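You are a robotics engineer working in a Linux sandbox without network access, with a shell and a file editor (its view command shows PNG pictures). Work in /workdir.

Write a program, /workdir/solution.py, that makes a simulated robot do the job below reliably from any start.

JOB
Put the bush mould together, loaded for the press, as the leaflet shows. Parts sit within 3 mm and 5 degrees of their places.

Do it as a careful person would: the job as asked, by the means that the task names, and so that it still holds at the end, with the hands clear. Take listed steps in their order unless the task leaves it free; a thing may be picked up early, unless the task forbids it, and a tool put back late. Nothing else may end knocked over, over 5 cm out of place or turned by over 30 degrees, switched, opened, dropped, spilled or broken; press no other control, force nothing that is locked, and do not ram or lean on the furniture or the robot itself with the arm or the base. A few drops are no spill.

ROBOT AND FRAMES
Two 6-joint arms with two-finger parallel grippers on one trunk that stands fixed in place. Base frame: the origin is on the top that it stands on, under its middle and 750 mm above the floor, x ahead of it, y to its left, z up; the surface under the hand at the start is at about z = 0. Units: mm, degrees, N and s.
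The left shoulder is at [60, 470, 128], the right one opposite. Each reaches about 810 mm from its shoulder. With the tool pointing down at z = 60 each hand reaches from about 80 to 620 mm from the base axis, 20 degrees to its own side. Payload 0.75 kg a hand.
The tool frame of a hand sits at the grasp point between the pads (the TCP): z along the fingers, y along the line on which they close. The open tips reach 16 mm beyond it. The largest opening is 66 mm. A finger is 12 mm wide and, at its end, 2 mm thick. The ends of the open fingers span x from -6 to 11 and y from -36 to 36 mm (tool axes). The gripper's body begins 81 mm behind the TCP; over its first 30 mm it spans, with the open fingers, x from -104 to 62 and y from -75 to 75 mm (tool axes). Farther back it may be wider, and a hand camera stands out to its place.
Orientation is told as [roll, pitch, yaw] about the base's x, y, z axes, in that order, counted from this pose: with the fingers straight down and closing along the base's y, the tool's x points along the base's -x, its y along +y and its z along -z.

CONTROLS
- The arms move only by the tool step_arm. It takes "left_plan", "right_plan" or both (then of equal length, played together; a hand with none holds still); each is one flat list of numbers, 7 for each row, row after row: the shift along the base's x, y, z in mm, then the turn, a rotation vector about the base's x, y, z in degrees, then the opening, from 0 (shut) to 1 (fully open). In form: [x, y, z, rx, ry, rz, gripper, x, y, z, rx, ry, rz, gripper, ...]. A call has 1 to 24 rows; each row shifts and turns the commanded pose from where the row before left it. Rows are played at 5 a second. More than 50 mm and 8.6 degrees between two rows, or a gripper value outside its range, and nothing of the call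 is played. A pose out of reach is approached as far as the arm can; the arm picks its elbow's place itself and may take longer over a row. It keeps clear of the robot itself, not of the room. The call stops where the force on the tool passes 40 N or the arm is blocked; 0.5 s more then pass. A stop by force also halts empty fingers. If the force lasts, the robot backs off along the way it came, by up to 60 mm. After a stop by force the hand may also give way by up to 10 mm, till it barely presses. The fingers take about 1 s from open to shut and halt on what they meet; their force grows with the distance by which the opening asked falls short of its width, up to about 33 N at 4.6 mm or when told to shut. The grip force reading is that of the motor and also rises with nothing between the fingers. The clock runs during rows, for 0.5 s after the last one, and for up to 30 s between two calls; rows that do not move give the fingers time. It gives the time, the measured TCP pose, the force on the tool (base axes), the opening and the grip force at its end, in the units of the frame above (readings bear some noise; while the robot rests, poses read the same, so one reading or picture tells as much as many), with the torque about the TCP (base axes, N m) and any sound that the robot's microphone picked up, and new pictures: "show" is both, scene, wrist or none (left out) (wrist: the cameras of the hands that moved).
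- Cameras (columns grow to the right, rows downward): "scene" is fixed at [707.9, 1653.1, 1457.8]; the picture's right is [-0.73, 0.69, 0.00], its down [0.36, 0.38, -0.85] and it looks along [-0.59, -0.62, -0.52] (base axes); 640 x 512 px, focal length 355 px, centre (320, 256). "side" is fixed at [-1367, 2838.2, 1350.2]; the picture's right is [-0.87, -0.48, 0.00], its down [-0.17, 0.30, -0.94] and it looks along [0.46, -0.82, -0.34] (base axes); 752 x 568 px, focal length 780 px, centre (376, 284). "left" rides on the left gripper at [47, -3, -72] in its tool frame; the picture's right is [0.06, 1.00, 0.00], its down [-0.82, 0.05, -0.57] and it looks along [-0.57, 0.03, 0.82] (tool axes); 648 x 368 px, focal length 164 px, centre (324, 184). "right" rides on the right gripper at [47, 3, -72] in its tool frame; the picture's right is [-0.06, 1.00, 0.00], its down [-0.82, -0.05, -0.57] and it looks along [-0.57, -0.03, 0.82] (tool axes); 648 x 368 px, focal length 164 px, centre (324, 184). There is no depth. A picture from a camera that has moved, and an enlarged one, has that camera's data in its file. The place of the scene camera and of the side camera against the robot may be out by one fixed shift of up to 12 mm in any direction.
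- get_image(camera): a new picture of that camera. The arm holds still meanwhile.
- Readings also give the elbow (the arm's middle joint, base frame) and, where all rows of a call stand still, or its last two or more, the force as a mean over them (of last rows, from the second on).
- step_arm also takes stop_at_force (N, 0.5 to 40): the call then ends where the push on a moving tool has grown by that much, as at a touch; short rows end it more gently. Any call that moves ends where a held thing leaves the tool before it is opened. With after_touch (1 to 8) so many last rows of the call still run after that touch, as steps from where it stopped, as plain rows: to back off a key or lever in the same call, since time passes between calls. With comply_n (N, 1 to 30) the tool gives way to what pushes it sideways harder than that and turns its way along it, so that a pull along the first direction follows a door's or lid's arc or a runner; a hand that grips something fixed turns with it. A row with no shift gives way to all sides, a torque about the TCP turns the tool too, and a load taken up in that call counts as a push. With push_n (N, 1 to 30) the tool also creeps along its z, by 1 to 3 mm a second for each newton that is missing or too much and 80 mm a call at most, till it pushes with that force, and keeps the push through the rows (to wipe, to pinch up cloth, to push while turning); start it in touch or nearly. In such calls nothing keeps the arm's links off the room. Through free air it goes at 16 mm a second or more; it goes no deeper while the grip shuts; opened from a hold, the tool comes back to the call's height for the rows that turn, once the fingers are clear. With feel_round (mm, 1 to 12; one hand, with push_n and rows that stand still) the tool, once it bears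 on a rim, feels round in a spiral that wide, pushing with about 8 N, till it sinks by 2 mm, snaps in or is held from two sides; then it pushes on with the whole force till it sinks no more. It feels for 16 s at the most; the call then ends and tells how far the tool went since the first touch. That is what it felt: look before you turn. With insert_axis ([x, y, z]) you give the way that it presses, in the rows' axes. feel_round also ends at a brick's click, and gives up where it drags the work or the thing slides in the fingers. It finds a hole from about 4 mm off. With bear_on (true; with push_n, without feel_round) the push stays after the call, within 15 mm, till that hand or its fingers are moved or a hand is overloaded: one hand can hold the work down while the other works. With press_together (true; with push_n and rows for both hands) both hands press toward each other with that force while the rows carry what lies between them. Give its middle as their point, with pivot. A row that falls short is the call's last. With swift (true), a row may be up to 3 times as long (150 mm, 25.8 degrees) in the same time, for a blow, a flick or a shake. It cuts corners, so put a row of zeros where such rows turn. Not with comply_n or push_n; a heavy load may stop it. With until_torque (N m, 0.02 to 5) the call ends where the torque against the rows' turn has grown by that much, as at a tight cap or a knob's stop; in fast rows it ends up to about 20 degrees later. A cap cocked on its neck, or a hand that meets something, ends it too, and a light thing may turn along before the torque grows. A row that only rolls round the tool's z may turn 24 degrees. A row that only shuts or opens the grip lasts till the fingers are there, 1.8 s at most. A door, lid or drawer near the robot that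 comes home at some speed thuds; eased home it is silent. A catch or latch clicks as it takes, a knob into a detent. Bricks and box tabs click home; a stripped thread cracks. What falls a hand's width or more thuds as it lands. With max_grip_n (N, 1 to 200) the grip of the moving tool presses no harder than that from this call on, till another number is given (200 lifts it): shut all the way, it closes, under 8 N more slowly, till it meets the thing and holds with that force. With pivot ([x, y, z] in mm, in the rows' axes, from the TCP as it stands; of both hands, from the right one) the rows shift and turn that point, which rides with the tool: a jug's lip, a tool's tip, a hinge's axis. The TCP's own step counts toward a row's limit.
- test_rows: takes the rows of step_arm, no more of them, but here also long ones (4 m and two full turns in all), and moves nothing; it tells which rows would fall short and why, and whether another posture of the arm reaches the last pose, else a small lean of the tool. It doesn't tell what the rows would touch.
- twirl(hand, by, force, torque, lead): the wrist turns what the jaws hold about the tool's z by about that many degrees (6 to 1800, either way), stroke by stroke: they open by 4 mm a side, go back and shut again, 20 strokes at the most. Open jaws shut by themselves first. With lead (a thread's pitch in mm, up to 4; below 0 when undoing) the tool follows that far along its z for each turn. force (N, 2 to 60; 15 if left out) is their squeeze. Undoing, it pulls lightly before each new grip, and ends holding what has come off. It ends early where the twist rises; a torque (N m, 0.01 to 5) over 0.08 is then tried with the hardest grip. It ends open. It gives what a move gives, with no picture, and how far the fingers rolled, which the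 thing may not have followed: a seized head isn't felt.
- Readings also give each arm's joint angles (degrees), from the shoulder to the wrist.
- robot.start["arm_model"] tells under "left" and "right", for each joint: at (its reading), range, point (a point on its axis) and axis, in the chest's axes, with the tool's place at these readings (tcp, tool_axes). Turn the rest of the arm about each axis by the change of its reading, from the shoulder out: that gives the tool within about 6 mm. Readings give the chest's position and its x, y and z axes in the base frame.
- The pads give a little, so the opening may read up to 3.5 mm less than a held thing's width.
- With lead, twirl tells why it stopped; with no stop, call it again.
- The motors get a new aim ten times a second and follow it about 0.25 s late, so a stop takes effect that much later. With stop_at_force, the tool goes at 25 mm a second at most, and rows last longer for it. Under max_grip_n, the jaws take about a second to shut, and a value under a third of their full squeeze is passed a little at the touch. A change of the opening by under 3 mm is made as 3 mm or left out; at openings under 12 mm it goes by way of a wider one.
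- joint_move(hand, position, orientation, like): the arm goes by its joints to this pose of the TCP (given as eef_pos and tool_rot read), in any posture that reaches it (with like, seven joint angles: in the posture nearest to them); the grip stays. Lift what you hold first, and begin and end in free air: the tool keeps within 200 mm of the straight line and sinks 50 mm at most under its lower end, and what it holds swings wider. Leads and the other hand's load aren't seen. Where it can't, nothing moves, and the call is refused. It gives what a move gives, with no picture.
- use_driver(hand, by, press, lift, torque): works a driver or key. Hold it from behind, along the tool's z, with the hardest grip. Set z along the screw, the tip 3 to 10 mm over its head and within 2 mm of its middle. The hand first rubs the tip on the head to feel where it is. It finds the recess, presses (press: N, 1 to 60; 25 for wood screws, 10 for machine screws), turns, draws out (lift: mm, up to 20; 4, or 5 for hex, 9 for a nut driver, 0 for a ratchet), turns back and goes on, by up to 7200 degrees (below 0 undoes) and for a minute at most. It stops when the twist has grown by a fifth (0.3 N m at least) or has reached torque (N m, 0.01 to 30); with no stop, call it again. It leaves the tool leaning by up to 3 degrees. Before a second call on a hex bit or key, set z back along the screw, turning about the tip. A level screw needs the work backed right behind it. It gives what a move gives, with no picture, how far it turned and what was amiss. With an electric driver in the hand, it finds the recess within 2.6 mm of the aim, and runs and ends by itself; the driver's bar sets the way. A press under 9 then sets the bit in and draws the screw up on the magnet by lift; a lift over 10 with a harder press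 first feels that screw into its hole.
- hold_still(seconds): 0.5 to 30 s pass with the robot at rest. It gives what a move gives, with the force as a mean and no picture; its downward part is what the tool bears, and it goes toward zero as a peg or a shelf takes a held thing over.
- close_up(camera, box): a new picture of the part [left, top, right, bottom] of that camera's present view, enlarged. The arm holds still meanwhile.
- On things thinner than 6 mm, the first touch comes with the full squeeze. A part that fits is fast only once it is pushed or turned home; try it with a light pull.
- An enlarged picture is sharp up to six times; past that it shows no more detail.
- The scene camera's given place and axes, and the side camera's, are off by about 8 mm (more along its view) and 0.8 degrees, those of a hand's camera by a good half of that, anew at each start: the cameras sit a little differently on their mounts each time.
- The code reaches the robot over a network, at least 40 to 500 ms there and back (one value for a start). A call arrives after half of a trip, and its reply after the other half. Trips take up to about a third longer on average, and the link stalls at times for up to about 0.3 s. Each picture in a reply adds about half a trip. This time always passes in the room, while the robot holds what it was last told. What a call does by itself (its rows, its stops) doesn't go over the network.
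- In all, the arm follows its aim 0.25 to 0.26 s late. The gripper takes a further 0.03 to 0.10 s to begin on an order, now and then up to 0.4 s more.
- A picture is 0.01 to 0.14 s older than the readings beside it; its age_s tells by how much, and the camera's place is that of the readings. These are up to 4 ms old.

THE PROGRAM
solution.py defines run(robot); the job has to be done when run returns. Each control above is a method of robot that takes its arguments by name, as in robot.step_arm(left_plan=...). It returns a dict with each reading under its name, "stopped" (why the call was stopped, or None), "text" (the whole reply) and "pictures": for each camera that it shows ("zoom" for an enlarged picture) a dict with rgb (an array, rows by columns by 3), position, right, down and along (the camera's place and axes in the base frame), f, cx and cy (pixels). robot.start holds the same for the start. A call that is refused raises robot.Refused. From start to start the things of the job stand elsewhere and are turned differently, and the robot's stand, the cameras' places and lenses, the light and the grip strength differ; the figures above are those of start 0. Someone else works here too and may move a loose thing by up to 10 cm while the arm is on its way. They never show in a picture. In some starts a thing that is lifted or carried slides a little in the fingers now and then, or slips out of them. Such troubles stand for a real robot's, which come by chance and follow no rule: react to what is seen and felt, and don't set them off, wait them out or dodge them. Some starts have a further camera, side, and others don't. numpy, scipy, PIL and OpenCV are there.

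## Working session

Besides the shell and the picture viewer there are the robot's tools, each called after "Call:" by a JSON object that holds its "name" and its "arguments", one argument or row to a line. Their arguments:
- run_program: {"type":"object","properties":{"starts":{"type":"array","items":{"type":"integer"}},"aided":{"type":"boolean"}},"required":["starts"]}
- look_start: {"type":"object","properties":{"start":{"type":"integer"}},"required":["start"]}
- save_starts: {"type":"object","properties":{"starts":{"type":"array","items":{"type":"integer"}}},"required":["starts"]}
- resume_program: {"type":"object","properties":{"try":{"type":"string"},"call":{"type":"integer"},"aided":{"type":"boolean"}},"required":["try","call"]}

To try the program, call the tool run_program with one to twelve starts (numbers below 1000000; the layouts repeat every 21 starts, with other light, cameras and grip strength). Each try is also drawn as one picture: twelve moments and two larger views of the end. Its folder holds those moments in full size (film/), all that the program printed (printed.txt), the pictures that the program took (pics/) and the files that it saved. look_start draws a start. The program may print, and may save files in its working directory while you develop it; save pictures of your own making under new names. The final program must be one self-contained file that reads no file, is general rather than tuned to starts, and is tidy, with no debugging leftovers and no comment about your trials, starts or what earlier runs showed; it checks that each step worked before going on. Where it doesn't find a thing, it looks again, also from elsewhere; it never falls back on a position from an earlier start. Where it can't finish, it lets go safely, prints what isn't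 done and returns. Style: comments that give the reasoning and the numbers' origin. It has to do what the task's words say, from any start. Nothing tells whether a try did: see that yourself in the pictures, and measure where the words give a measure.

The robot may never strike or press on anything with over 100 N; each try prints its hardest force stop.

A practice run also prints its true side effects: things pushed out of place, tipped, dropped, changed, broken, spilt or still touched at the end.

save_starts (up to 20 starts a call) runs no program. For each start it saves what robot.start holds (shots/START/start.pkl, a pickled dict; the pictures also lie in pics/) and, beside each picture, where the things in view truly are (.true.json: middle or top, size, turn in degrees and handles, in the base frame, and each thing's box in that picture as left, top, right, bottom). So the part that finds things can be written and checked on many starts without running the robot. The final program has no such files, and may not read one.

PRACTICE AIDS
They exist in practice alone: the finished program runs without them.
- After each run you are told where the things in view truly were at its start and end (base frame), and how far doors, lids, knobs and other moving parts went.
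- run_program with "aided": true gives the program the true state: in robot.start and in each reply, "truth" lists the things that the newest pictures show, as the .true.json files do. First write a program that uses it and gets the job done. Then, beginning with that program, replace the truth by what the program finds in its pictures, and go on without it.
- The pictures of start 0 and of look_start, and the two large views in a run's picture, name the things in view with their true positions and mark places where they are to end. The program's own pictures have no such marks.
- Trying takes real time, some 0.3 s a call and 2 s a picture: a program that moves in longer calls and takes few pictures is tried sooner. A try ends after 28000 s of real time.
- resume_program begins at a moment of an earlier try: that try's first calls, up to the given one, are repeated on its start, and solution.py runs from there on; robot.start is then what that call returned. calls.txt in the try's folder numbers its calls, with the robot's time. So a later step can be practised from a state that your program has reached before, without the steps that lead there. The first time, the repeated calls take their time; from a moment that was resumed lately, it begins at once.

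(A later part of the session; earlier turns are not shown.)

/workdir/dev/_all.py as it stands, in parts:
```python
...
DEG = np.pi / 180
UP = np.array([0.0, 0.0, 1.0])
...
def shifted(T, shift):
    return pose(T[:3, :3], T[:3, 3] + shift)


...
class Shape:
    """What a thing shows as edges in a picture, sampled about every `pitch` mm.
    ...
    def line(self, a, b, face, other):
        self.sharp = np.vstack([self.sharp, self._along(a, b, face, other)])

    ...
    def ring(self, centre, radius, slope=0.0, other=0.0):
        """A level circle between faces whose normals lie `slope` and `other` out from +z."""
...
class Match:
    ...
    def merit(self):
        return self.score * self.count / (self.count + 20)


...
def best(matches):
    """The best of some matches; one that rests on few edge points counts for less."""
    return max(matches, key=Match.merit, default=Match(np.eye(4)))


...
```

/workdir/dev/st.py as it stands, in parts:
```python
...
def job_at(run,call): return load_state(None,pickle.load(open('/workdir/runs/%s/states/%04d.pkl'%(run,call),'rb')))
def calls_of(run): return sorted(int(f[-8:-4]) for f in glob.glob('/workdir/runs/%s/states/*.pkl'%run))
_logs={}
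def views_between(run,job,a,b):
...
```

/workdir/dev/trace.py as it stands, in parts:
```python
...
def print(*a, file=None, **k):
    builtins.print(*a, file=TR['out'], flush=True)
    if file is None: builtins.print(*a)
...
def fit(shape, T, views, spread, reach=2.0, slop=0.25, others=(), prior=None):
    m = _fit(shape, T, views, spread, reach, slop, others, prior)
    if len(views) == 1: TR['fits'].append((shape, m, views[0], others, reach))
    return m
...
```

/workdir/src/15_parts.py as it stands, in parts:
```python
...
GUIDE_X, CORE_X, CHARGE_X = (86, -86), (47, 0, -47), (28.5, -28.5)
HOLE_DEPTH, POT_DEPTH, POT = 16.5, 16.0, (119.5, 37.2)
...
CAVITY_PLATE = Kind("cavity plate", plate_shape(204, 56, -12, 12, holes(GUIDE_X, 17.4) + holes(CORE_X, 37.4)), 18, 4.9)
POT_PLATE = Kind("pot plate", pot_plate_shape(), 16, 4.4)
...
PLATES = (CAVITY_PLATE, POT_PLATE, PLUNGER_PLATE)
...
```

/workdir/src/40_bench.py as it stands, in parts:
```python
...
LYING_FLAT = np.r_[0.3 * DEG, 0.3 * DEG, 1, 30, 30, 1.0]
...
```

Call:
{"name": "resume_program", "arguments": {
  "try": "042_start116",
  "call": 153,
  "aided": true
}}

```text
start 116: the program ran to its end; ended at 3039 s after 1786 calls; force stops 0; side effects: none; picture: runs/046_start116/film.png
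truly, at the start (base frame, mm): mould base middle [230.0, 26.0, 12.0], turned -97.0 degrees; guide pin middle [379.0, 126.0, 50.0], turned -86.0 degrees; guide pin middle [395.0, -82.0, 50.0], turned -86.0 degrees; core pin middle [155.0, 216.0, 20.0], turned 63.0 degrees; inner tube middle [143.0, 113.0, 12.0], turned -164.0 degrees; outer shell middle [273.0, 317.0, 12.0], turned 161.0 degrees; core pin middle [311.0, 13.0, 20.0], turned 118.0 degrees; inner tube middle [207.0, 182.0, 12.0], turned 165.0 degrees; outer shell middle [422.0, 383.0, 12.0], turned 50.0 degrees; core pin middle [541.0, -277.0, 20.0], turned 75.0 degrees; inner tube middle [401.0, 229.0, 12.0], turned 86.0 degrees; outer shell middle [323.0, 219.0, 12.0], turned 54.0 degrees; cavity plate middle [172.0, -283.0, 12.0], turned 162.0 degrees; pot plate middle [119.0, -48.0, 10.0], turned -90.0 degrees; rubber charge middle [28.0, 139.0, 6.0], turned 118.0 degrees; rubber charge middle [3.0, 218.0, 6.0], turned -112.0 degrees
truly, at the end (base frame, mm): mould base middle [230.0, 26.0, 12.0], turned -97.0 degrees; guide pin middle [240.0, 112.0, 51.0], turned -102.0 degrees; guide pin middle [220.0, -59.0, 51.0], turned -63.0 degrees; core pin middle [224.0, -21.0, 27.0], turned 50.0 degrees; inner tube middle [307.0, -71.0, 12.0], turned 121.0 degrees; outer shell middle [273.0, 317.0, 12.0], turned 161.0 degrees; core pin middle [230.0, 26.0, 27.0], turned 117.0 degrees; inner tube middle [130.0, 127.0, 12.0], turned 153.0 degrees; outer shell middle [422.0, 383.0, 12.0], turned 50.0 degrees; core pin middle [235.0, 73.0, 27.0], turned 98.0 degrees; inner tube middle [224.0, -20.0, 36.0], turned -171.0 degrees; outer shell middle [323.0, 219.0, 12.0], turned 54.0 degrees; cavity plate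 middle [172.0, -283.0, 12.0], turned 162.0 degrees; pot plate middle [119.0, -48.0, 10.0], turned -90.0 degrees; rubber charge middle [28.0, 139.0, 6.0], turned 118.0 degrees; rubber charge middle [3.0, 218.0, 6.0], turned -112.0 degrees
 aiming again.
The inner tube came to rest 23 mm above its place; aiming again.
Trying again: the inner tube doesn't go in.
The inner tube came to rest 15 mm above its place; aiming again.
The inner tube came to rest 23 mm above its place; aiming again.
The inner tube came to rest 23 mm above its place; aiming again.
The inner tube came to rest 23 mm above its place; aiming again.
The inner tube came to rest 23 mm above its place; aiming again.
Trying again: the inner tube doesn't go in.
The inner tube came to rest 14 mm above its place; aiming again.
The inner tube came to rest 23 mm above its place; aiming again.
The inner tube came to rest 23 mm above its place; aiming again.
The inner tube came to rest 23 mm above its place; aiming again.
The inner tube came to rest 23 mm above its place; aiming again.
Trying again: the inner tube doesn't go in.
The inner tube came to rest 12 mm above its place; aiming again.
The inner tube came to rest 23 mm above its place; aiming again.
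The inner tube came to rest 23 mm above its place; aiming again.
The inner tube came to rest 23 mm above its place; aiming again.
The inner tube came to rest 23 mm above its place; aiming again.
Trying again: the inner tube doesn't go in.
The inner tube came to rest 13 mm above its place; aiming again.
The inner tube came to rest 17 mm above its place; aiming again.
The inner tube came to rest 24 mm above its place; aiming again.
The inner tube came to rest 23 mm above its place; aiming again.
The inner tube came to rest 23 mm above its place; aiming again.
Trying again: the inner tube doesn't go in.
The inner tube came to rest 22 mm above its place; aiming again.
The inner tube came to rest 16 mm above its place; aiming again.
The inner tube came to rest 23 mm above its place; aiming again.
The inner tube came to rest 23 mm above its place; aiming again.
The inner tube came to rest 23 mm above its place; aiming again.
Trying again: the inner tube doesn't go in.
The inner tube came to rest 14 mm above its place; aiming again.
The inner tube came to rest 23 mm above its place; aiming again.
The inner tube came to rest 23 mm above its place; aiming again.
The inner tube came to rest 23 mm above its place; aiming again.
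The inner tube came to rest 23 mm above its place; aiming again.
Stopping, as the inner tube doesn't go in. Not in the mould: inner tube, inner tube, inner tube, cavity plate, outer shell, outer shell, outer shell, pot plate, rubber charge, rubber charge, plunger plate.
```

```bash
cd /workdir; grep -E "INJECT|PLAN|SITS|stock|!|Trying" runs/046_start116/trace.txt | cut -c1-420 | head -40
```

```text
[   0    1s] PLAN core pin 47.0 left from [156. 213.] ease 19.2/17.2 lean 0 
[  47   74s]   SITS core pin [ 0. -0.  0.] deg [ 0.  -0.4 -0.3] mm home 0.68 raised 0.69
[  47   75s] PLAN core pin 0.0 left from [309.   8.] ease 21.1/21.2 lean 0 
[  69  103s] INJECT drop over core pin opening 0.0 [([224.0, -20.0, 27.0], 0), ([229.0, 26.0, 27.0], 0), ([541.0, -277.0, 20.0], 0)]
[  69  103s]   ! fill the fingers stand 0.0 mm apart, so they don't hold the core pin 
Trying again: the fingers stand 0.0 mm apart, so they don't hold the core pin.
[ 101  176s] stock: missing ['cavity plate', 'core pin'] [228.4  22.8] [('pin block', [384, 17, 11]), ('leaflet', [452, 722, 0]), ('leaflet', [458, -35, 3]), ('pot plate', [117, -49, 11]), ('plunger plate', [367, -272, 12]), ('rubber charge', [3, 218, 5]), ('rubber charge', [28, 139, 7]), ('outer shell', [324, 214, 13]), ('outer shell', [275, 313, 14]), ('outer shell', [425, 377, 12]), ('inner tube', [402, 222, 11]),
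[ 132  309s] stock: missing ['core pin'] [228.2  22.9] [('pin block', [384, 18, 11]), ('leaflet', [459, -35, 1]), ('leaflet', [453, 724, 1]), ('cavity plate', [166, -286, 12]), ('pot plate', [117, -50, 10]), ('plunger plate', [366, -272, 12]), ('rubber charge', [4, 218, 6]), ('rubber charge', [28, 139, 6]), ('outer shell', [275, 313, 13]), ('outer shell', [425, 377, 12]), ('outer shell', [324, 214, 13]), ('inner tube
[ 163  477s] stock: missing ['pot plate', 'core pin'] [228.2  22.8] [('pin block', [383, 17, 11]), ('leaflet', [458, -35, 3]), ('leaflet', [452, 721, 2]), ('cavity plate', [166, -286, 12]), ('plunger plate', [117, -50, 9]), ('rubber charge', [4, 218, 6]), ('rubber charge', [29, 139, 7]), ('outer shell', [275, 313, 13]), ('outer shell', [324, 214, 13]), ('outer shell', [425, 377, 13]), ('inner tube', [143, 111, 13]), 
[ 163  478s] PLAN core pin 0.0 right from [ 535. -285.] ease 17.1/20.6 lean -24 
[ 197  553s]   SITS core pin [ 0.1 -0.   0. ] deg [-0.2 -0.2 -0.1] mm home 0.71 raised 0.71
[ 228  616s] stock: missing ['cavity plate'] [228.5  22.8] [('pin block', [384, 18, 11]), ('leaflet', [453, 723, 0]), ('leaflet', [458, -34, 3]), ('pot plate', [117, -50, 11]), ('plunger plate', [367, -272, 12]), ('rubber charge', [3, 218, 5]), ('rubber charge', [28, 139, 7]), ('outer shell', [275, 313, 14]), ('outer shell', [323, 214, 14]), ('outer shell', [425, 377, 12]), ('inner tube', [402, 222, 12]), ('inner tub
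[ 259  717s] stock: missing [] [228.6  22.9] [('pin block', [384, 18, 11]), ('leaflet', [453, 724, 1]), ('leaflet', [458, -34, 3]), ('cavity plate', [166, -286, 13]), ('pot plate', [117, -50, 11]), ('plunger plate', [366, -272, 12]), ('rubber charge', [4, 218, 6]), ('rubber charge', [29, 139, 7]), ('outer shell', [425, 377, 12]), ('outer shell', [275, 313, 14]), ('outer shell', [324, 214, 13]), ('inner tube', [143, 1
[ 259  717s] PLAN core pin -47.0 right from [249.   6.] ease 17.4/19.5 lean 45 
[ 284  783s]   SITS core pin [0.1 0.1 0. ] deg [ 0.1 -0.3 -0.2] mm home 0.66 raised 0.68
[ 284  784s] PLAN inner tube 47.0 left from [401. 222.] ease 20.6/20.0 lean 0 
[ 306  824s] INJECT drop in inner tube opening 0.0 [([143.0, 113.0, 12.0], 0), ([207.0, 182.0, 12.0], 0), ([224.0, -21.0, 36.0], 0)]
[ 309  829s]   ! fill the fingers stand 0.0 mm apart, so they don't hold the inner tube 
Trying again: the fingers stand 0.0 mm apart, so they don't hold the inner tube.
[ 341  921s] stock: missing ['pot plate', 'inner tube'] [228.   22.8] [('pin block', [384, 17, 11]), ('leaflet', [462, -28, -1]), ('leaflet', [684, 433, 0]), ('cavity plate', [165, -287, 12]), ('plunger plate', [116, -50, 10]), ('rubber charge', [29, 139, 7]), ('rubber charge', [4, 218, 5]), ('outer shell', [325, 214, 13]), ('outer shell', [276, 314, 13]), ('outer shell', [426, 377, 12]), ('inner tube', [208, 179, 12
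[ 372 1059s] stock: missing ['pot plate', 'inner tube'] [228.2  22.8] [('pin block', [384, 17, 11]), ('leaflet', [458, -35, 3]), ('leaflet', [452, 719, 2]), ('cavity plate', [166, -286, 13]), ('plunger plate', [117, -50, 10]), ('rubber charge', [29, 139, 7]), ('rubber charge', [4, 218, 5]), ('outer shell', [324, 214, 13]), ('outer shell', [425, 376, 13]), ('outer shell', [275, 313, 13]), ('inner tube', [208, 179, 13]
[ 403 1219s] stock: missing ['inner tube'] [228.3  22.8] [('pin block', [384, 17, 11]), ('leaflet', [459, -35, 1]), ('leaflet', [453, 720, 1]), ('cavity plate', [166, -286, 13]), ('pot plate', [117, -50, 10]), ('plunger plate', [366, -272, 12]), ('rubber charge', [4, 218, 5]), ('rubber charge', [29, 139, 7]), ('outer shell', [324, 214, 13]), ('outer shell', [425, 376, 13]), ('outer shell', [275, 313, 13]), ('inner tu
[ 403 1220s] PLAN inner tube 47.0 left from [143. 111.] ease 20.6/20.0 lean 0 
[ 504 1479s]   ! fill the inner tube doesn't go in 
Trying again: the inner tube doesn't go in.
[ 543 1564s] stock: missing ['pot plate', 'inner tube'] [227.9  22.9] [('pin block', [384, 17, 10]), ('leaflet', [461, -28, -1]), ('leaflet', [453, 720, 1]), ('cavity plate', [165, -287, 11]), ('plunger plate', [116, -50, 9]), ('rubber charge', [4, 219, 5]), ('rubber charge', [29, 139, 7]), ('outer shell', [325, 214, 13]), ('outer shell', [426, 378, 12]), ('outer shell', [276, 314, 13]), ('inner tube', [208, 179, 12]
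[ 574 1679s] stock: missing ['pot plate', 'inner tube'] [228.1  22.8] [('pin block', [384, 17, 11]), ('leaflet', [452, 719, 1]), ('leaflet', [458, -35, 3]), ('cavity plate', [166, -286, 12]), ('plunger plate', [117, -50, 9]), ('rubber charge', [29, 139, 7]), ('rubber charge', [4, 218, 5]), ('outer shell', [324, 214, 13]), ('outer shell', [275, 313, 13]), ('outer shell', [425, 377, 13]), ('inner tube', [208, 179, 12])
[ 605 1867s] stock: missing ['inner tube'] [228.1  22.8] [('pin block', [384, 17, 11]), ('leaflet', [458, -35, 3]), ('leaflet', [453, 720, 1]), ('cavity plate', [166, -286, 12]), ('pot plate', [117, -50, 10]), ('plunger plate', [366, -272, 12]), ('rubber charge', [4, 218, 5]), ('rubber charge', [29, 139, 7]), ('outer shell', [275, 313, 13]), ('outer shell', [324, 214, 13]), ('outer shell', [425, 377, 13]), ('inner tu
[ 605 1868s] PLAN inner tube 47.0 right from [305. -71.] ease 20.7/20.1 lean 0 
[ 704 2077s]   ! fill the inner tube doesn't go in 
Trying again: the inner tube doesn't go in.
[ 714 2092s] PLAN inner tube 47.0 right from [305. -74.] ease 20.6/20.1 lean 0 
[ 798 2231s]   ! fill the inner tube doesn't go in 
Trying again: the inner tube doesn't go in.
[ 808 2248s] PLAN inner tube 47.0 right from [305. -75.] ease 20.5/20.1 lean 0 
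[ 900 2424s]   ! fill the inner tube doesn't go in 
Trying again: the inner tube doesn't go in.
[ 910 2440s] PLAN inner tube 47.0 left from [208. 179.] ease 20.5/20.0 lean 0 
[1012 2622s]   ! fill the inner tube doesn't go in 
Trying again: the inner tube doesn't go in.
```

```bash
cd /workdir; cat src/20_vision.py; sed -n 1,29p src/15_parts.py
```

```text
# ---------------------------------------------------------------- pictures

WIDTH, HEIGHT, FOCAL = 648, 368, 163.5      # a hand camera's whole picture
FAINT = 2.5     # grey levels a pixel: an edge this steep counts half (grain is about 0.7)


class View:
    """One picture with the arm's state. Its camera pose follows the arm's calibration."""

    def __init__(self, arm, picture):
        self.arm, self.q, self.opening = arm, arm.q.copy(), arm.opening
        self.f, self.centre = picture["f"], np.array([picture["cx"], picture["cy"]]) - 0.5
        self.rgb = np.asarray(picture["rgb"])
        self.smooth = cv2.GaussianBlur(self.rgb.astype(np.float32), (0, 0), 0.7)
        self.update()
        # Which pixels show no finger, with room for the camera's place being a little off.
        self.free = np.ones((HEIGHT, WIDTH), np.uint8)
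        for frame in finger_frames(self.opening):
            outline = self.project(apply(self.tool @ frame, FINGER.points[FINGER.points[:, 2] > -50]))
            cv2.fillConvexPoly(self.free, cv2.convexHull(outline.astype(np.int32)), 0)
        self.free = cv2.erode(self.free, np.ones((int(self.f / 50) + 3,) * 2))
        self.table = np.percentile(self.smooth[::8, ::8].reshape(-1, 3), 75, axis=0) + 1

    def update(self):
        self.tool = self.arm.tool(self.q)
        self.camera = self.tool @ self.arm.mount

    def align(self, seen, known):
        """Take it that the camera is off, where it has a thing at `seen` that stands at `known`."""
        self.tool, self.camera = (known @ inverse(seen) @ T for T in (self.tool, self.camera))

    def pixels(self, local):
        return local[..., :2] / np.maximum(local[..., 2:], 1.0) * self.f + self.centre

    def project(self, points):
        return self.pixels(apply(inverse(self.camera), points))

    def scale(self, points):
        """Pixels to a millimetre at these points."""
        return self.f / np.maximum((points - self.camera[:3, 3]) @ self.camera[:3, 2], 20)

    def ground(self, uv, height):
        """Where the rays through these pixels meet a level plane (3 m off, near the horizon)."""
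        rays = unit(np.c_[(uv - self.centre) / self.f, np.ones(len(uv))]) @ self.camera[:3, :3].T
        return self.camera[:2, 3] + rays[:, :2] * (height - self.camera[2, 3]) / np.minimum(rays[:, 2:], -0.08)

    def covers(self, points):
        local = apply(inverse(self.camera), points)
        uv = self.pixels(local)
        return local[:, 2].max() > 20 and (uv.max(0) > 0).all() and (uv.min(0) < (WIDTH, HEIGHT)).all()

    def sees(self, points, others=()):
        """Which points lie in the picture and behind neither a finger nor one of `others`."""
        uv = self.project(points)
        free = ((uv > 2) & (uv < (WIDTH - 3, HEIGHT - 3))).all(-1)
        fingers = [(FINGER, self.tool @ frame) for frame in finger_frames(self.opening)]
        free[free] = in_sight(self.camera[:3, 3], points[free], fingers + solids_of(others))
        return free

    def samples(self, shape, T, others):
        """The edge points of a shape at T that show here, and their normals in the picture."""
        points, along = shape.edges(apply(inverse(T), self.camera[:3, 3]))
        points, along = apply(T, points), along @ T[:3, :3].T
        if others is not None:
            seen = self.sees(points, others)
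            points, along = points[seen], along[seen]
        uv = self.project(points)
        normals = unit(self.project(points + 0.1 * along) - uv)[:, ::-1] * (1, -1)
        return points, uv, normals

    def tints(self, shape, T, others):
        """Colours within a shape's outline, as shares of the table's (most of any picture)."""
        solid = shape.solids[0]
        points = apply(T, solid.middle + 0.9 * (solid.points - solid.middle))
        points = points[self.sees(points, others)]
        return lookup(self.smooth, self.project(points)[None])[0] / self.table if len(points) else np.zeros((0, 3))

    def edge_peaks(self, uv, normals, reach):
        """Along each normal: the sub-pixel offsets of the edges and how much each counts."""
        steps = np.arange(-reach - 2, reach + 3)[None, :, None]
        profile = sum(lookup(self.smooth, (uv + k * normals[:, ::-1] * (1, -1))[:, None]
                             + steps * normals[:, None]) for k in (-1.5, 0, 1.5)) / 3
        slope = np.sqrt(((profile[:, 2:] - profile[:, :-2]) ** 2).mean(2)) / 2
        a, b, c = slope[:, :-2], slope[:, 1:-1], slope[:, 2:]
        peak = (b >= a) & (b > c)
        offsets = np.arange(-reach, reach + 1) + peak * 0.5 * (a - c) / np.minimum(a - 2 * b + c, -1e-6)
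        # Sharpening puts weaker echoes beside an edge; they count by their share of it.
        echo = b / np.maximum(cv2.dilate(slope, np.ones((1, 7)))[:, 1:-1], 1e-3)
        return offsets, peak * echo * b ** 2 / (b ** 2 + FAINT ** 2)


def lookup(image, uv):
    uv = uv.astype(np.float32)
    return cv2.remap(image, uv[..., 0], uv[..., 1], cv2.INTER_LINEAR, borderMode=cv2.BORDER_REPLICATE)


class Match:
    """A shape's pose in pictures: `score` is the share of its `count` edge points found."""

    def __init__(self, T, score=0.0, count=0, information=None):
        self.T, self.score, self.count, self.information = T, score, count, information

    def merit(self):
        return self.score * self.count / (self.count + 20)


def fit(shape, T, views, spread, reach=2.0, slop=0.25, others=(), prior=None):
    """Pull a shape from T onto the edges in `views`.

    Each sample is drawn to the edges within `reach` mm, then to ever nearer ones, down to
    `slop` mm or a pixel. `spread` is how far the pose may be from `prior` (T if none is given),
    as a nudge.
    """
    prior = T if prior is None else prior
    stiffness = np.diag(1 / np.square(spread)) if np.ndim(spread) == 1 else np.linalg.inv(spread)
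    views = [view for view in views if view.covers(apply(T, shape.corners()))]
    if not views:
        return Match(T)
    scale = np.median([view.scale(T[:3, 3]) for view in views])
    first, last = max(1.0, reach * scale), max(1.0, slop * scale)
    for width in np.r_[np.geomspace(max(first, last), last, int(np.log(first / last + 1) / 0.45) + 2), last]:
        rows = []
        for view in views:
            points, uv, normals = view.samples(shape, T, others)
            if len(points):
                local = apply(inverse(view.camera), points)
                pull = np.c_[normals, -(normals * local[:, :2]).sum(1) / local[:, 2]]
                pull = view.f / local[:, 2:] * pull @ view.camera[:3, :3].T
                rows.append((np.c_[np.cross(points - T[:3, 3], pull), pull],
                             *view.edge_peaks(uv, normals, int(2.5 * width) + 1)))
        if not rows:
            return Match(T)
        J, offsets, strength = (np.vstack(column) for column in zip(*rows))
        x, back = np.zeros(6), gap(prior, T)
        for _ in range(3):
            w = strength * np.exp(-0.5 * ((offsets - (J @ x)[:, None]) / width) ** 2)
            total = w.sum(1)
            # Neighbouring samples share their errors, so four count as one reading.
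            weighted = J.T * (total / (total + 0.2)) / (4 * width ** 2)
            information = weighted @ J
            x = np.linalg.solve(information + stiffness,
                                weighted @ ((w * offsets).sum(1) / (total + 1e-9)) + stiffness @ back)
        T = nudge(T, x)
    return Match(T, float(w.max(1).mean()), len(J), information)


def best(matches):
    """The best of some matches; one that rests on few edge points counts for less."""
    return max(matches, key=Match.merit, default=Match(np.eye(4)))


def edge_map(views, height, low, size, step):
    """The views' edges laid on a level plane, where only those at its height coincide.

    Each is a complex number with twice the gradient's angle, so dark on light is the same as
    light on dark, and a length that saturates at 1, so faint edges count as much as strong ones.
    """
    total, weight = np.zeros(size[::-1], np.complex64), np.full(size[::-1], 1e-3, np.float32)
    for view in views:
        outline = (view.ground(np.array([(0, 0), (WIDTH, 0), (0, HEIGHT), (WIDTH, HEIGHT)]), height) - low) / step
        (x0, y0), (x1, y1) = (np.clip(v, 0, size).astype(int) for v in (outline.min(0), outline.max(0)))
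        if min(x1 - x0, y1 - y0) < 5:
            continue
        x, y = np.meshgrid(low[0] + step * np.arange(x0, x1), low[1] + step * np.arange(y0, y1))
        grid = np.dstack([x, y, np.full_like(x, height)])
        uv, scale = view.project(grid), view.scale(grid)
        blur = 0.7 * step * np.median(scale)
        image = lookup(cv2.GaussianBlur(view.smooth, (0, 0), blur) if blur > 0.8 else view.smooth, uv)
        gx, gy = (cv2.Sobel(image, cv2.CV_32F, i, 1 - i, scale=1 / 8) for i in (1, 0))
        # Near and steep views tell more than far and slanting ones.
        share = cv2.remap(view.free, *np.moveaxis(uv.astype(np.float32), 2, 0), cv2.INTER_NEAREST)
        share = share * (scale * np.abs(unit(grid - view.camera[:3, 3])[..., 2]) ** 2) ** 2
        field = (gx * gx - gy * gy + 2j * gx * gy).mean(2) / ((gx * gx + gy * gy).mean(2) + FAINT ** 2)
        total[y0:y1, x0:x1] += share * field
        weight[y0:y1, x0:x1] += share
    return total / weight


def candidates(shape, rest, yaws, views, low, high, count):
    """Likely poses of a shape that lies as `rest`, between the corners `low` and `high`: where
    its outline from above best covers the views' edges. `yaws` is the angle it may be turned by."""
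    points, along = shape.edges(apply(inverse(rest), (0, 0, 1e4)))
    points, along = apply(rest, points), along @ rest[:3, :3].T
    level = np.abs(along[:, 2]) < 0.1
    top = level & (np.abs(points[:, 2] - np.percentile(points[level, 2], 70, method="nearest")) < 3)
    points, along = points[top], along[top]
    place, normal = points[:, 0] + 1j * points[:, 1], along[:, 1] - 1j * along[:, 0]
    radius = np.abs(place).max()
    step = max(0.8, radius / 45)
    low = np.array(low, float) - radius
    size = np.array([cv2.getOptimalDFTSize(int(v)) for v in (np.array(high) + radius - low) / step])
    spectrum = fft2(edge_map(views, points[:, 2].mean(), low, size, step))
    scores, turns = np.zeros(size[::-1], np.float32), np.zeros(size[::-1])
    # From one turn to the next the outline's far end moves by two cells.
    for yaw in np.arange(0, yaws + 1e-6, 2 * step / radius):
        cells = place * np.exp(1j * yaw) / step
        template = np.zeros(size[::-1], np.complex64)
        np.add.at(template, (np.rint(cells.imag).astype(int), np.rint(cells.real).astype(int)),
                  (normal * np.exp(1j * yaw)) ** 2 / len(place))
        score = ifft2(spectrum * fft2(template).conj()).real
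        turns[score > scores] = yaw
        scores = np.maximum(scores, score)
    rim = int(radius / step)
    peaks = scores >= np.maximum(cv2.dilate(scores, np.ones((9, 9))), 0.12)
    rows, columns = np.array(np.nonzero(peaks[rim:-rim, rim:-rim])) + rim
    return [flat(*(low + step * np.array([columns[i], rows[i]])), 0, turns[rows[i], columns[i]]) @ rest
            for i in np.argsort(-scores[rows, columns])[:count]]


# ---------------------------------------------------------------- the kit
# Sizes are those of the kit's parts, measured in enlarged pictures to about 0.2 mm.

class Kind:
    """A sort of thing. Its frame is at its middle, z up as it sits in the mould.

    `bite` is how far down from its top the fingertips take it; `weight` is in N; `gripped` is
    the shape of a soft thing between the fingers.
    """

    def __init__(self, name, shape, bite=0.0, weight=0.0, colour=None, is_round=False, gripped=None):
        self.name, self.shape, self.bite, self.weight = name, shape, bite, weight
        self.colour, self.is_round, self.gripped = colour, is_round, gripped or shape
        self.length, self.width, self.height = np.ptp(shape.corners(), axis=0)
        self.rest = flat(0, 0, -shape.corners()[:, 2].min())


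class Body:
    def __init__(self, kind, T):
        self.kind, self.shape, self.T = kind, kind.shape, T


GUIDE_X, CORE_X, CHARGE_X = (86, -86), (47, 0, -47), (28.5, -28.5)
HOLE_DEPTH, POT_DEPTH, POT = 16.5, 16.0, (119.5, 37.2)


def holes(xs, diameter):
    return [(x, diameter) for x in xs]
```

```bash
cd /workdir; ls -t dev/*.py | head -8; cat dev/st.py dev/t35.py dev/t34.py; du -sh runs/*/log.pkl | sort -k2 | tail -40; df -h . | tail -1; nproc
```

```text
dev/x_drop.py
dev/trace.py
dev/x_cock.py
dev/x_empty.py
dev/tail_stop.py
dev/tail_resume.py
dev/tail_noise2.py
dev/tail_noise.py
# offline access to a run's saved states and views
from offline import *
exec(open('/workdir/dev/trace.py').read()[open('/workdir/dev/trace.py').read().index('KINDS = '):].split('def _save')[0])
def job_at(run,call): return load_state(None,pickle.load(open('/workdir/runs/%s/states/%04d.pkl'%(run,call),'rb')))
def calls_of(run): return sorted(int(f[-8:-4]) for f in glob.glob('/workdir/runs/%s/states/*.pkl'%run))
_logs={}
def views_between(run,job,a,b):
    if run not in _logs: _logs[run]=load(run,False)[1]
    arms={x.name:x for x in job.arms};V=[]
    for i,(n,kw,r,tag) in enumerate(_logs[run][:b]):
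        if 'left_eef_pos' in r:
            for x in job.arms:
                if x.name+'_plan' in kw or kw.get('hand')==x.name: x.read(r)
        elif n in('close_up','get_image') and i+1>=a:
            v=View(arms[kw['camera']],list(unpack(dict(r))['pictures'].values())[0]);v.call=i+1;v.truth=r.get('truth');V.append(v)
    return V
from st import *
run='033_start18';job=job_at('023_start18',485);log=load(run,False)[1];arms={x.name:x for x in job.arms}
back=inverse(job.base);n=0
for i,(nm,kw,r,tag) in enumerate(log[:200]):
    for x in job.arms:
        if x.name+'_plan' in kw:
            x.read(r);p=apply(back@x.tool(),TIP)
            if p[2]<80: print(i+1,x.name[0],p.round(1),(back[:3,:3]@x.force).round(1),len(kw[x.name+'_plan'])//7)
            elif n!=i-1: print()
            if p[2]>=80: n=i
from st import *
run='032_start18';job=job_at('023_start18',485)
V=views_between(run,job,0,10**6)
members=[b for b in job.mould if b.kind is not CHARGE];base=job.base;seats=[base@b.T for b in job.mould if b.kind is CHARGE]
ims=[]
for k in (0,16):
  for v in V[k:k+2]:
    v.align(job.look_at_mould(v,members,Body(CHARGE,seats[-1])),base)
    # rectified at the charges' top
    x,y=np.meshgrid(np.arange(-66,66,.1),np.arange(24,-24,-.1));uv=v.project(apply(base,np.dstack([x,y,0*x+63])))
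    im=np.clip(255*(lookup(v.rgb.astype(np.float32),uv)/255)**.6,0,255).astype(np.uint8)
    for cx in CHARGE_X: cv2.rectangle(im,(int((cx-26+66)*10),int((24-14.5)*10)),(int((cx+26+66)*10),int((24+14.5)*10)),(255,255,0),1)
    ims.append(label(im,'%d cam %s'%(v.call,apply(inverse(base),v.camera[:3,3]).round())))
show(ims,1)
116M	runs/023_start4/log.pkl
28M	runs/023_start6/log.pkl
31M	runs/023_start9/log.pkl
11M	runs/024_start4/log.pkl
26M	runs/025_start21/log.pkl
35M	runs/025_start22/log.pkl
29M	runs/025_start23/log.pkl
46M	runs/025_start24/log.pkl
38M	runs/025_start25/log.pkl
28M	runs/025_start26/log.pkl
36M	runs/025_start27/log.pkl
77M	runs/025_start28/log.pkl
40M	runs/025_start29/log.pkl
36M	runs/025_start30/log.pkl
112M	runs/025_start31/log.pkl
27M	runs/025_start32/log.pkl
17M	runs/026_start31/log.pkl
41M	runs/027_start33/log.pkl
30M	runs/027_start34/log.pkl
40M	runs/027_start35/log.pkl
34M	runs/027_start36/log.pkl
31M	runs/027_start37/log.pkl
34M	runs/027_start38/log.pkl
33M	runs/027_start39/log.pkl
33M	runs/027_start40/log.pkl
40M	runs/027_start46/log.pkl
41M	runs/027_start49/log.pkl
27M	runs/027_start52/log.pkl
40M	runs/027_start61/log.pkl
22M	runs/032_start18/log.pkl
17M	runs/033_start18/log.pkl
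14M	runs/034_start18/log.pkl
11M	runs/035_start16/log.pkl
24M	runs/037_start116/log.pkl
57M	runs/042_start116/log.pkl
64M	runs/042_start125/log.pkl
61M	runs/043_start116/log.pkl
57M	runs/044_start125/log.pkl
22M	runs/045_start116/log.pkl
104M	runs/046_start116/log.pkl
/dev/vda        252G  8.6G   73G  11% /
2
```

```bash
cd /workdir; cat dev/offline.py dev/picview.py; grep -n "def overlaps" -A14 src/*; grep -n "def plate_shape" -A32 src/10_geom.py; grep -n "class Shape" -A48 src/10_geom.py; ls runs/046_start116/states | head -30
```

```text
# load the sources as one module for offline work
import glob,pickle,sys,time,os
_src=''.join(open(f).read() for f in sorted(glob.glob('/workdir/src/[0-8]*.py')))
exec(compile(_src,'/workdir/dev/_all.py','exec'))
open('/workdir/dev/_all.py','w').write(_src)
np.set_printoptions(precision=2,suppress=True,linewidth=200)
class FakeRobot:
    def __init__(s,start): s.start=start
def tile(ims,cols):
    ims=list(ims)
    while len(ims)%cols: ims.append(np.zeros_like(ims[0]))
    return np.vstack([np.hstack(ims[i:i+cols]) for i in range(0,len(ims),cols)])
def show(ims,cols=3,name='/tmp/v.png'): cv2.imwrite(name,tile(ims,cols)[...,::-1])
def draw(view,shape,T,others=(),im=None,col=None):
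    im=view.rgb.copy() if im is None else im
    P,uv,n=view.samples(shape,T,others)
    if len(P)==0: return im
    off,st=view.edge_peaks(uv,n,3);w=(st*np.exp(-.5*off**2)).max(1)
    for p,k in zip(uv,w):
        if 0<=p[0]<647 and 0<=p[1]<367: cv2.circle(im,(int(round(p[0])),int(round(p[1]))),1,col or ((0,255,0) if k>.4 else (255,0,0)),-1)
    return im
def label(im,t): cv2.putText(im,t,(4,16),0,.5,(255,0,255),1,cv2.LINE_AA);return im
def unpack(r):
    if r.get('pictures'):
        r['pictures']={k:dict(v,rgb=cv2.imdecode(v['rgb'],1)) for k,v in r['pictures'].items()}
    return r
def load(run,pics=True):
    f=open(sorted(glob.glob(f'/workdir/runs/{run}*/log.pkl'),key=len)[0] if '/' not in run else run,'rb');start=unpack(pickle.load(f));log=[]
    while True:
        try: n,kw,r,tag=pickle.load(f)
        except Exception: break
        log.append((n,kw,unpack(r) if pics else r,tag))
    return start,log
class Replay:
    class Refused(Exception): pass
    def __init__(s,run): s.start,s.log=load(run);s.i=0
    def __getattr__(s,name):
        def call(**kw):
            n,k,r,tag=s.log[s.i]
            if n!=name: raise RuntimeError(f'replay diverged at {s.i}: {name} vs {n}')
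            s.i+=1;s.last=r;return r
        return call
def views_of(run,errors=None):
    """all views of a log: list of (index, tag, view); arms calibrated from the untagged pictures"""
    start,log=load(run);rb=FakeRobot(start);arms={n:Arm(rb,n) for n in('left','right')};V=[]
    for i,(n,kw,r,tag) in enumerate(log):
        if 'left_eef_pos' in r:
            for a in arms.values():
                if a.name+'_plan' in kw or kw.get('hand')==a.name: a.read(r)
        elif n in('close_up','get_image'):
            v=View(arms[kw['camera']],list(r['pictures'].values())[0]);v.truth=r.get('truth');V.append((i,tag,v))
    cache=f'/workdir/dev/cal_{run}.pkl'
    if not os.path.exists(cache):
        B=None;S=[];F=[]
        for i,tag,v in V:
            if tag: break
            v.update()
            if v.f<170: 
                m=best(fit(BASE.shape,T,[v],ROUGH,6) for T in candidates(BASE.shape,BASE.rest,np.pi,[v],*BENCH,4));guess=m.T
                if B is None and m.merit()>.55: B=flat(*m.T[:2,3],12,yaw_of(m.T))
                continue
            if v.free.mean()<.75 and abs(v.centre[0]-324)<30 and v.centre[1]>100 and v.centre[1]<270:
                sh=fingertips_shape(v.opening)
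                m=best(fit(sh,v.tool@pose(p=d),[v],np.r_[[0.5*DEG]*3,5,5,5],3,.2,None,v.tool) for d in itertools.product((-4,0,4),(-4,0,4),(-4,4)))
                if m.score>.72: F.append(sighting(v,m));continue
            m=best(fit(BASE.shape,T,[v],ROUGH,k) for T in candidates(BASE.shape,BASE.rest,np.pi,[v],B[:2,3]-30,B[:2,3]+30,2)+[B] for k in(2,5))
            if m.merit()>.6:
                m.T=m.T if m.T[:3,0]@B[:3,0]>0 else m.T@flat(0,0,0,np.pi)
                S.append(sighting(v,m));B=calibrate(list(arms.values()),S,F,B)
        B=calibrate(list(arms.values()),S,F,B);print(run,len(S),len(F))
        pickle.dump((B,[a.errors for a in arms.values()]),open(cache,'wb'))
    B,E=pickle.load(open(cache,'rb'))
    for a,e in zip(arms.values(),E): a.set_errors(e)
    for _,_,v in V: v.update()
    return start,log,arms,B,V
# a View from a saved picture and its json (camera as read, not calibrated)
from offline import *
import json
class _Arm:
    opening=66.;q=np.zeros(6)
    def tool(s,q=None): return s.T
def picview(path,opening=66.):
    j=json.load(open(path[:-4]+'.json'));j['rgb']=cv2.imread(path)[...,::-1].copy()
    u,_,v=np.linalg.svd(np.array([j[k] for k in('right','down','along')]).T);cam=pose(u@v,j['position'])
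    u,_,v=np.linalg.svd(np.array([(0,1,0),(-.82,0,-.57),(-.57,0,.82)]).T)
    a=_Arm();a.mount=pose(u@v,(47,0,-72));a.T=cam@inverse(a.mount);a.opening=opening
    return View(a,j)
src/35_room.py:25:def overlaps(body, others):
src/35_room.py-26-    points = np.vstack([apply(T, s.middle + 0.7 * (s.points - s.middle)) for s, T in solids_of([body])])
src/35_room.py-27-    return any(solid.distance(apply(inverse(T), points)).min() < 0 for solid, T in solids_of(others))
src/35_room.py-28-
src/35_room.py-29-
src/35_room.py-30-class Obstacles:
src/35_room.py-31-    """Solids that stand still."""
src/35_room.py-32-
src/35_room.py-33-    def __init__(self, solids):
src/35_room.py-34-        self.solids = [(s, inverse(T), apply(T, s.points)) for s, T in solids]
src/35_room.py-35-        self.middles = np.array([apply(T, s.middle) for s, T in solids]).reshape(-1, 3)
src/35_room.py-36-        self.radii = np.array([s.radius for s, _ in solids])
src/35_room.py-37-
src/35_room.py-38-    def clearance(self, moving):
src/35_room.py-39-        """Two convex bodies meet with an edge of one of them."""
256:def plate_shape(length, width, low, high, holes):
257-    shape = Shape(3.0)
258-    shape.box(length, width, low, high)
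259-    shape.pitch = 1.8
260-    for x, diameter in holes:
261-        shape.ring((x, 0, high), diameter / 2)
262-    return shape
263-
264-
265-def slab_shape(size, radius):
266-    """A block with rounded edges, about its middle."""
267-    shape, half = Shape(1.5), np.array(size) / 2
268-    for i, j, k in ((0, 1, 2), (1, 2, 0), (2, 0, 1)):
269-        for a, b in itertools.product((-1, 1), repeat=2):
270-            along, face, other = np.eye(3)[i], a * np.eye(3)[j], b * np.eye(3)[k]
271-            middle, reach = (face + other) * (half - radius), along * (half - radius)
272-            shape.fillet(middle - reach, middle + reach, radius, face, other)
273-    shape.solids.append(cuboid(*zip(-half, half)))
274-    return shape
275-
276-
277-# ---------------------------------------------------------------- the gripper, in the tool frame
278-
279-MAX_OPENING = 66.0
280-TIP = np.array([2.9, 0.0, 14.9])    # middle between the fingertips, triangulated from pictures
281-# A finger's sections as (z, half width, inner y, outer y), y counted from its tip's inner face;
282-# measured in side views taken by the other hand.
283-FINGER_SECTIONS = np.array([(16, 6, 0, 2.5), (-4, 12, 1, 11), (-24, 20, 2.5, 21),
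284-                            (-44, 29, 3.5, 25), (-58, 29, 4, 25), (-75, 21, 4, 25)])
285-FINGER = Solid([(TIP[0] + side * half, y, z) for z, half, inner, outer in FINGER_SECTIONS
286-                for side in (-1, 1) for y in (inner, outer)])
287-# Behind the fingers: their rail, the camera, the housing opposite it and the wrist.
288-HAND = [cuboid((-35, 25), (-75, 75), (-105, -72)), cuboid((25, 62), (-15, 15), (-110, -65)),
143:class Shape:
144-    """What a thing shows as edges in a picture, sampled about every `pitch` mm.
145-
146-    A sample is a point, the edge's direction there and the outward normals of the two faces
147-    that meet; it is in view when either face is. Rounded edges move with the eye.
148-    """
149-
150-    def __init__(self, pitch):
151-        self.pitch = pitch
152-        self.sharp, self.rounded = np.zeros((0, 4, 3)), np.zeros((0, 5, 3))
153-        self.solids = []
154-
155-    def _along(self, a, b, *more):
156-        a, b = np.array(a, float), np.array(b, float)
157-        count = max(3, int(norm(b - a) / self.pitch))
158-        points = a + (np.arange(count)[:, None] + 0.5) / count * (b - a)
159-        return np.stack(np.broadcast_arrays(points, unit(b - a), *map(np.array, more)), 1)
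160-
161-    def line(self, a, b, face, other):
162-        self.sharp = np.vstack([self.sharp, self._along(a, b, face, other)])
163-
164-    def fillet(self, a, b, radius, face=(0, 0, 0), other=(0, 0, 0)):
165-        """A rounded edge round the axis a-b; without faces, both sides of a barrel."""
166-        for side in (radius, -radius):
167-            self.rounded = np.vstack([self.rounded, self._along(a, b, face, other, (side, 0, 0))])
168-
169-    def ring(self, centre, radius, slope=0.0, other=0.0):
170-        """A level circle between faces whose normals lie `slope` and `other` out from +z."""
171-        count = int(np.clip(2 * np.pi * radius / self.pitch, 16, 60))
172-        a = np.arange(count) * 2 * np.pi / count
173-        out = np.c_[np.cos(a), np.sin(a), 0 * a]
174-        faces = [np.sin(s) * out + np.cos(s) * UP for s in (slope, other)]
175-        self.sharp = np.vstack([self.sharp, np.stack(
176-            [np.array(centre) + radius * out, np.cross(UP, out), *faces], 1)])
177-
178-    def box(self, length, width, low, high, foot=True):
179-        corners = np.array([(1, 1, 0), (1, -1, 0), (-1, -1, 0), (-1, 1, 0)]) * [length / 2, width / 2, 0]
180-        faces = np.array([(1, 0, 0), (0, -1, 0), (-1, 0, 0), (0, 1, 0)], float)
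181-        for i in range(4):
182-            a, b = corners[i], corners[(i + 1) % 4]
183-            self.line(a + high * UP, b + high * UP, UP, faces[i])
184-            self.line(a + low * UP, a + high * UP, faces[i], faces[i - 1])
185-            if foot:
186-                self.line(a + low * UP, b + low * UP, -UP, faces[i])
187-        self.solids.append(cuboid((-length / 2, length / 2), (-width / 2, width / 2), (low, high)))
188-
189-    def edges(self, eye):
190-        """Points and directions of the edges that face `eye` (in the thing's own frame)."""
191-        s, r = self.sharp, self.rounded
0000.pkl
0047.pkl
0069.pkl
0197.pkl
0284.pkl
0309.pkl
0504.pkl
0704.pkl
0798.pkl
0900.pkl
1012.pkl
1112.pkl
1212.pkl
1301.pkl
1406.pkl
1494.pkl
1598.pkl
1686.pkl
```

```bash
cd /workdir/dev; cat > t36.py <<'E'
from st import *
import copy
def marks():
    a=Shape(1.8)
    for x in CORE_X: a.ring((x,0,12),37.4/2)
    b=Shape(1.8);x,y=np.array(POT)/2;rim=np.array([(x,y,10),(x,-y,10),(-x,-y,10),(-x,y,10)])
    for i in range(4): b.line(rim[i-1],rim[i],UP,UP)
    a.solids=CAVITY_PLATE.shape.solids;b.solids=POT_PLATE.shape.solids
    return a,b
M=marks();TIGHT=np.r_[[.01*DEG]*3,.01,.01,.01]
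def study(tag,job,V,plates):
    for b in plates:
        ms=[best(fit(k.shape,shifted(b.T,(k.height-b.kind.height)/2*UP),V,LYING_FLAT,2.5,.7,job.own) for _ in (0,)) for k in PLATES]
        mk=[fit(s,m.T,V,TIGHT,.7,.7,job.own) for s,m in zip(M,ms)]
        own=ms[PLATES.index(b.kind)].merit()
        print(tag,b.kind.name[:4],' '.join('%.2f'%m.merit() for m in ms),'| marks',' '.join('%.2f/%d'%(m.score,m.count) for m in mk),'RIVAL' if max(m.merit() for m in ms)>own else '','LOW' if own<.5 else '',flush=True)
runs=[os.path.basename(os.path.dirname(p)) for p in sorted(glob.glob('/workdir/runs/0[24][2357]_*/log.pkl')) if int(os.path.basename(os.path.dirname(p))[:3]) in (23,25,27,42)]
for run in runs:
    try:
        c=calls_of(run);job=job_at(run,c[0]);plates=[b for b in job_at(run,c[1]).loose if b.kind in PLATES]
        V=[v for v in views_between(run,job,c[0],c[0]+33) if abs(v.f-327)<3][:20]
        study(run+' %d'%len(V),job,V,plates)
    except Exception as e: print(run,'ERR',e)
    _logs.clear() if '_logs' in globals() else None
    import st; st._logs.clear()
run='046_start116';plates=[b for b in job_at(run,0).loose if b.kind in PLATES]
for a,b in ((69,101),(101,132),(132,163),(69,132),(69,163)):
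    job=job_at(run,69);V=[v for v in views_between(run,job,a,b) if abs(v.f-327)<3];study(run+' %d-%d'%(a,b),job,V,plates)
E
timeout 550 python3 t36.py > /tmp/t36.txt 2>&1; wc -l /tmp/t36.txt; grep -E "RIVAL|LOW|ERR|046" /tmp/t36.txt; python3 - <<'E'
import re,numpy as np
for k in('cavi','pot ','plun'):
    R=[[float(x) for x in re.findall(r'\d\.\d\d',l)] for l in open('/tmp/t36.txt') if ' '+k in l and 'marks' in l]
    R=np.array(R);print(k,len(R));print(np.percentile(R,[0,5,50,95,100],axis=0).round(2))
E
```

```text
129 /tmp/t36.txt
027_start52 20 pot  0.45 0.56 0.65 | marks 0.17/681 0.49/640 RIVAL 
046_start116 69-101 cavi 0.72 0.48 0.74 | marks 0.70/578 0.21/554 RIVAL 
046_start116 69-101 pot  0.50 0.65 0.62 | marks 0.27/505 0.61/485  
046_start116 69-101 plun 0.42 0.45 0.78 | marks 0.00/376 0.00/360  
046_start116 101-132 cavi 0.69 0.36 0.59 | marks 0.76/509 0.25/497  
046_start116 101-132 pot  0.53 0.65 0.65 | marks 0.29/672 0.62/715  
046_start116 101-132 plun 0.40 0.43 0.70 | marks 0.01/394 0.01/401  
046_start116 132-163 cavi 0.70 0.52 0.57 | marks 0.79/417 0.23/413  
046_start116 132-163 pot  0.52 0.65 0.70 | marks 0.21/524 0.60/508 RIVAL 
046_start116 132-163 plun 0.41 0.41 0.66 | marks 0.03/411 0.04/411  
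046_start116 69-132 cavi 0.69 0.49 0.64 | marks 0.72/994 0.22/933  
046_start116 69-132 pot  0.50 0.63 0.62 | marks 0.28/994 0.59/1027  
046_start116 69-132 plun 0.38 0.41 0.71 | marks 0.01/769 0.01/760  
046_start116 69-163 cavi 0.65 0.48 0.59 | marks 0.70/1404 0.22/1343  
046_start116 69-163 pot  0.50 0.63 0.64 | marks 0.26/1517 0.59/1534 RIVAL 
046_start116 69-163 plun 0.37 0.38 0.64 | marks 0.02/1181 0.02/1171  
cavi 43
[[0.65 0.36 0.55 0.7  0.2 ]
 [0.69 0.4  0.57 0.71 0.21]
 [0.74 0.49 0.64 0.86 0.26]
 [0.83 0.57 0.73 0.95 0.34]
 [0.84 0.59 0.76 0.96 0.38]]
pot  43
[[0.45 0.56 0.55 0.17 0.49]
 [0.48 0.63 0.57 0.21 0.59]
 [0.53 0.75 0.65 0.27 0.81]
 [0.58 0.82 0.72 0.32 0.89]
 [0.62 0.87 0.75 0.33 0.96]]
plun 43
[[0.37 0.38 0.64 0.   0.  ]
 [0.4  0.4  0.67 0.01 0.01]
 [0.43 0.44 0.74 0.03 0.03]
 [0.49 0.5  0.81 0.07 0.06]
 [0.51 0.52 0.84 0.07 0.07]]
```

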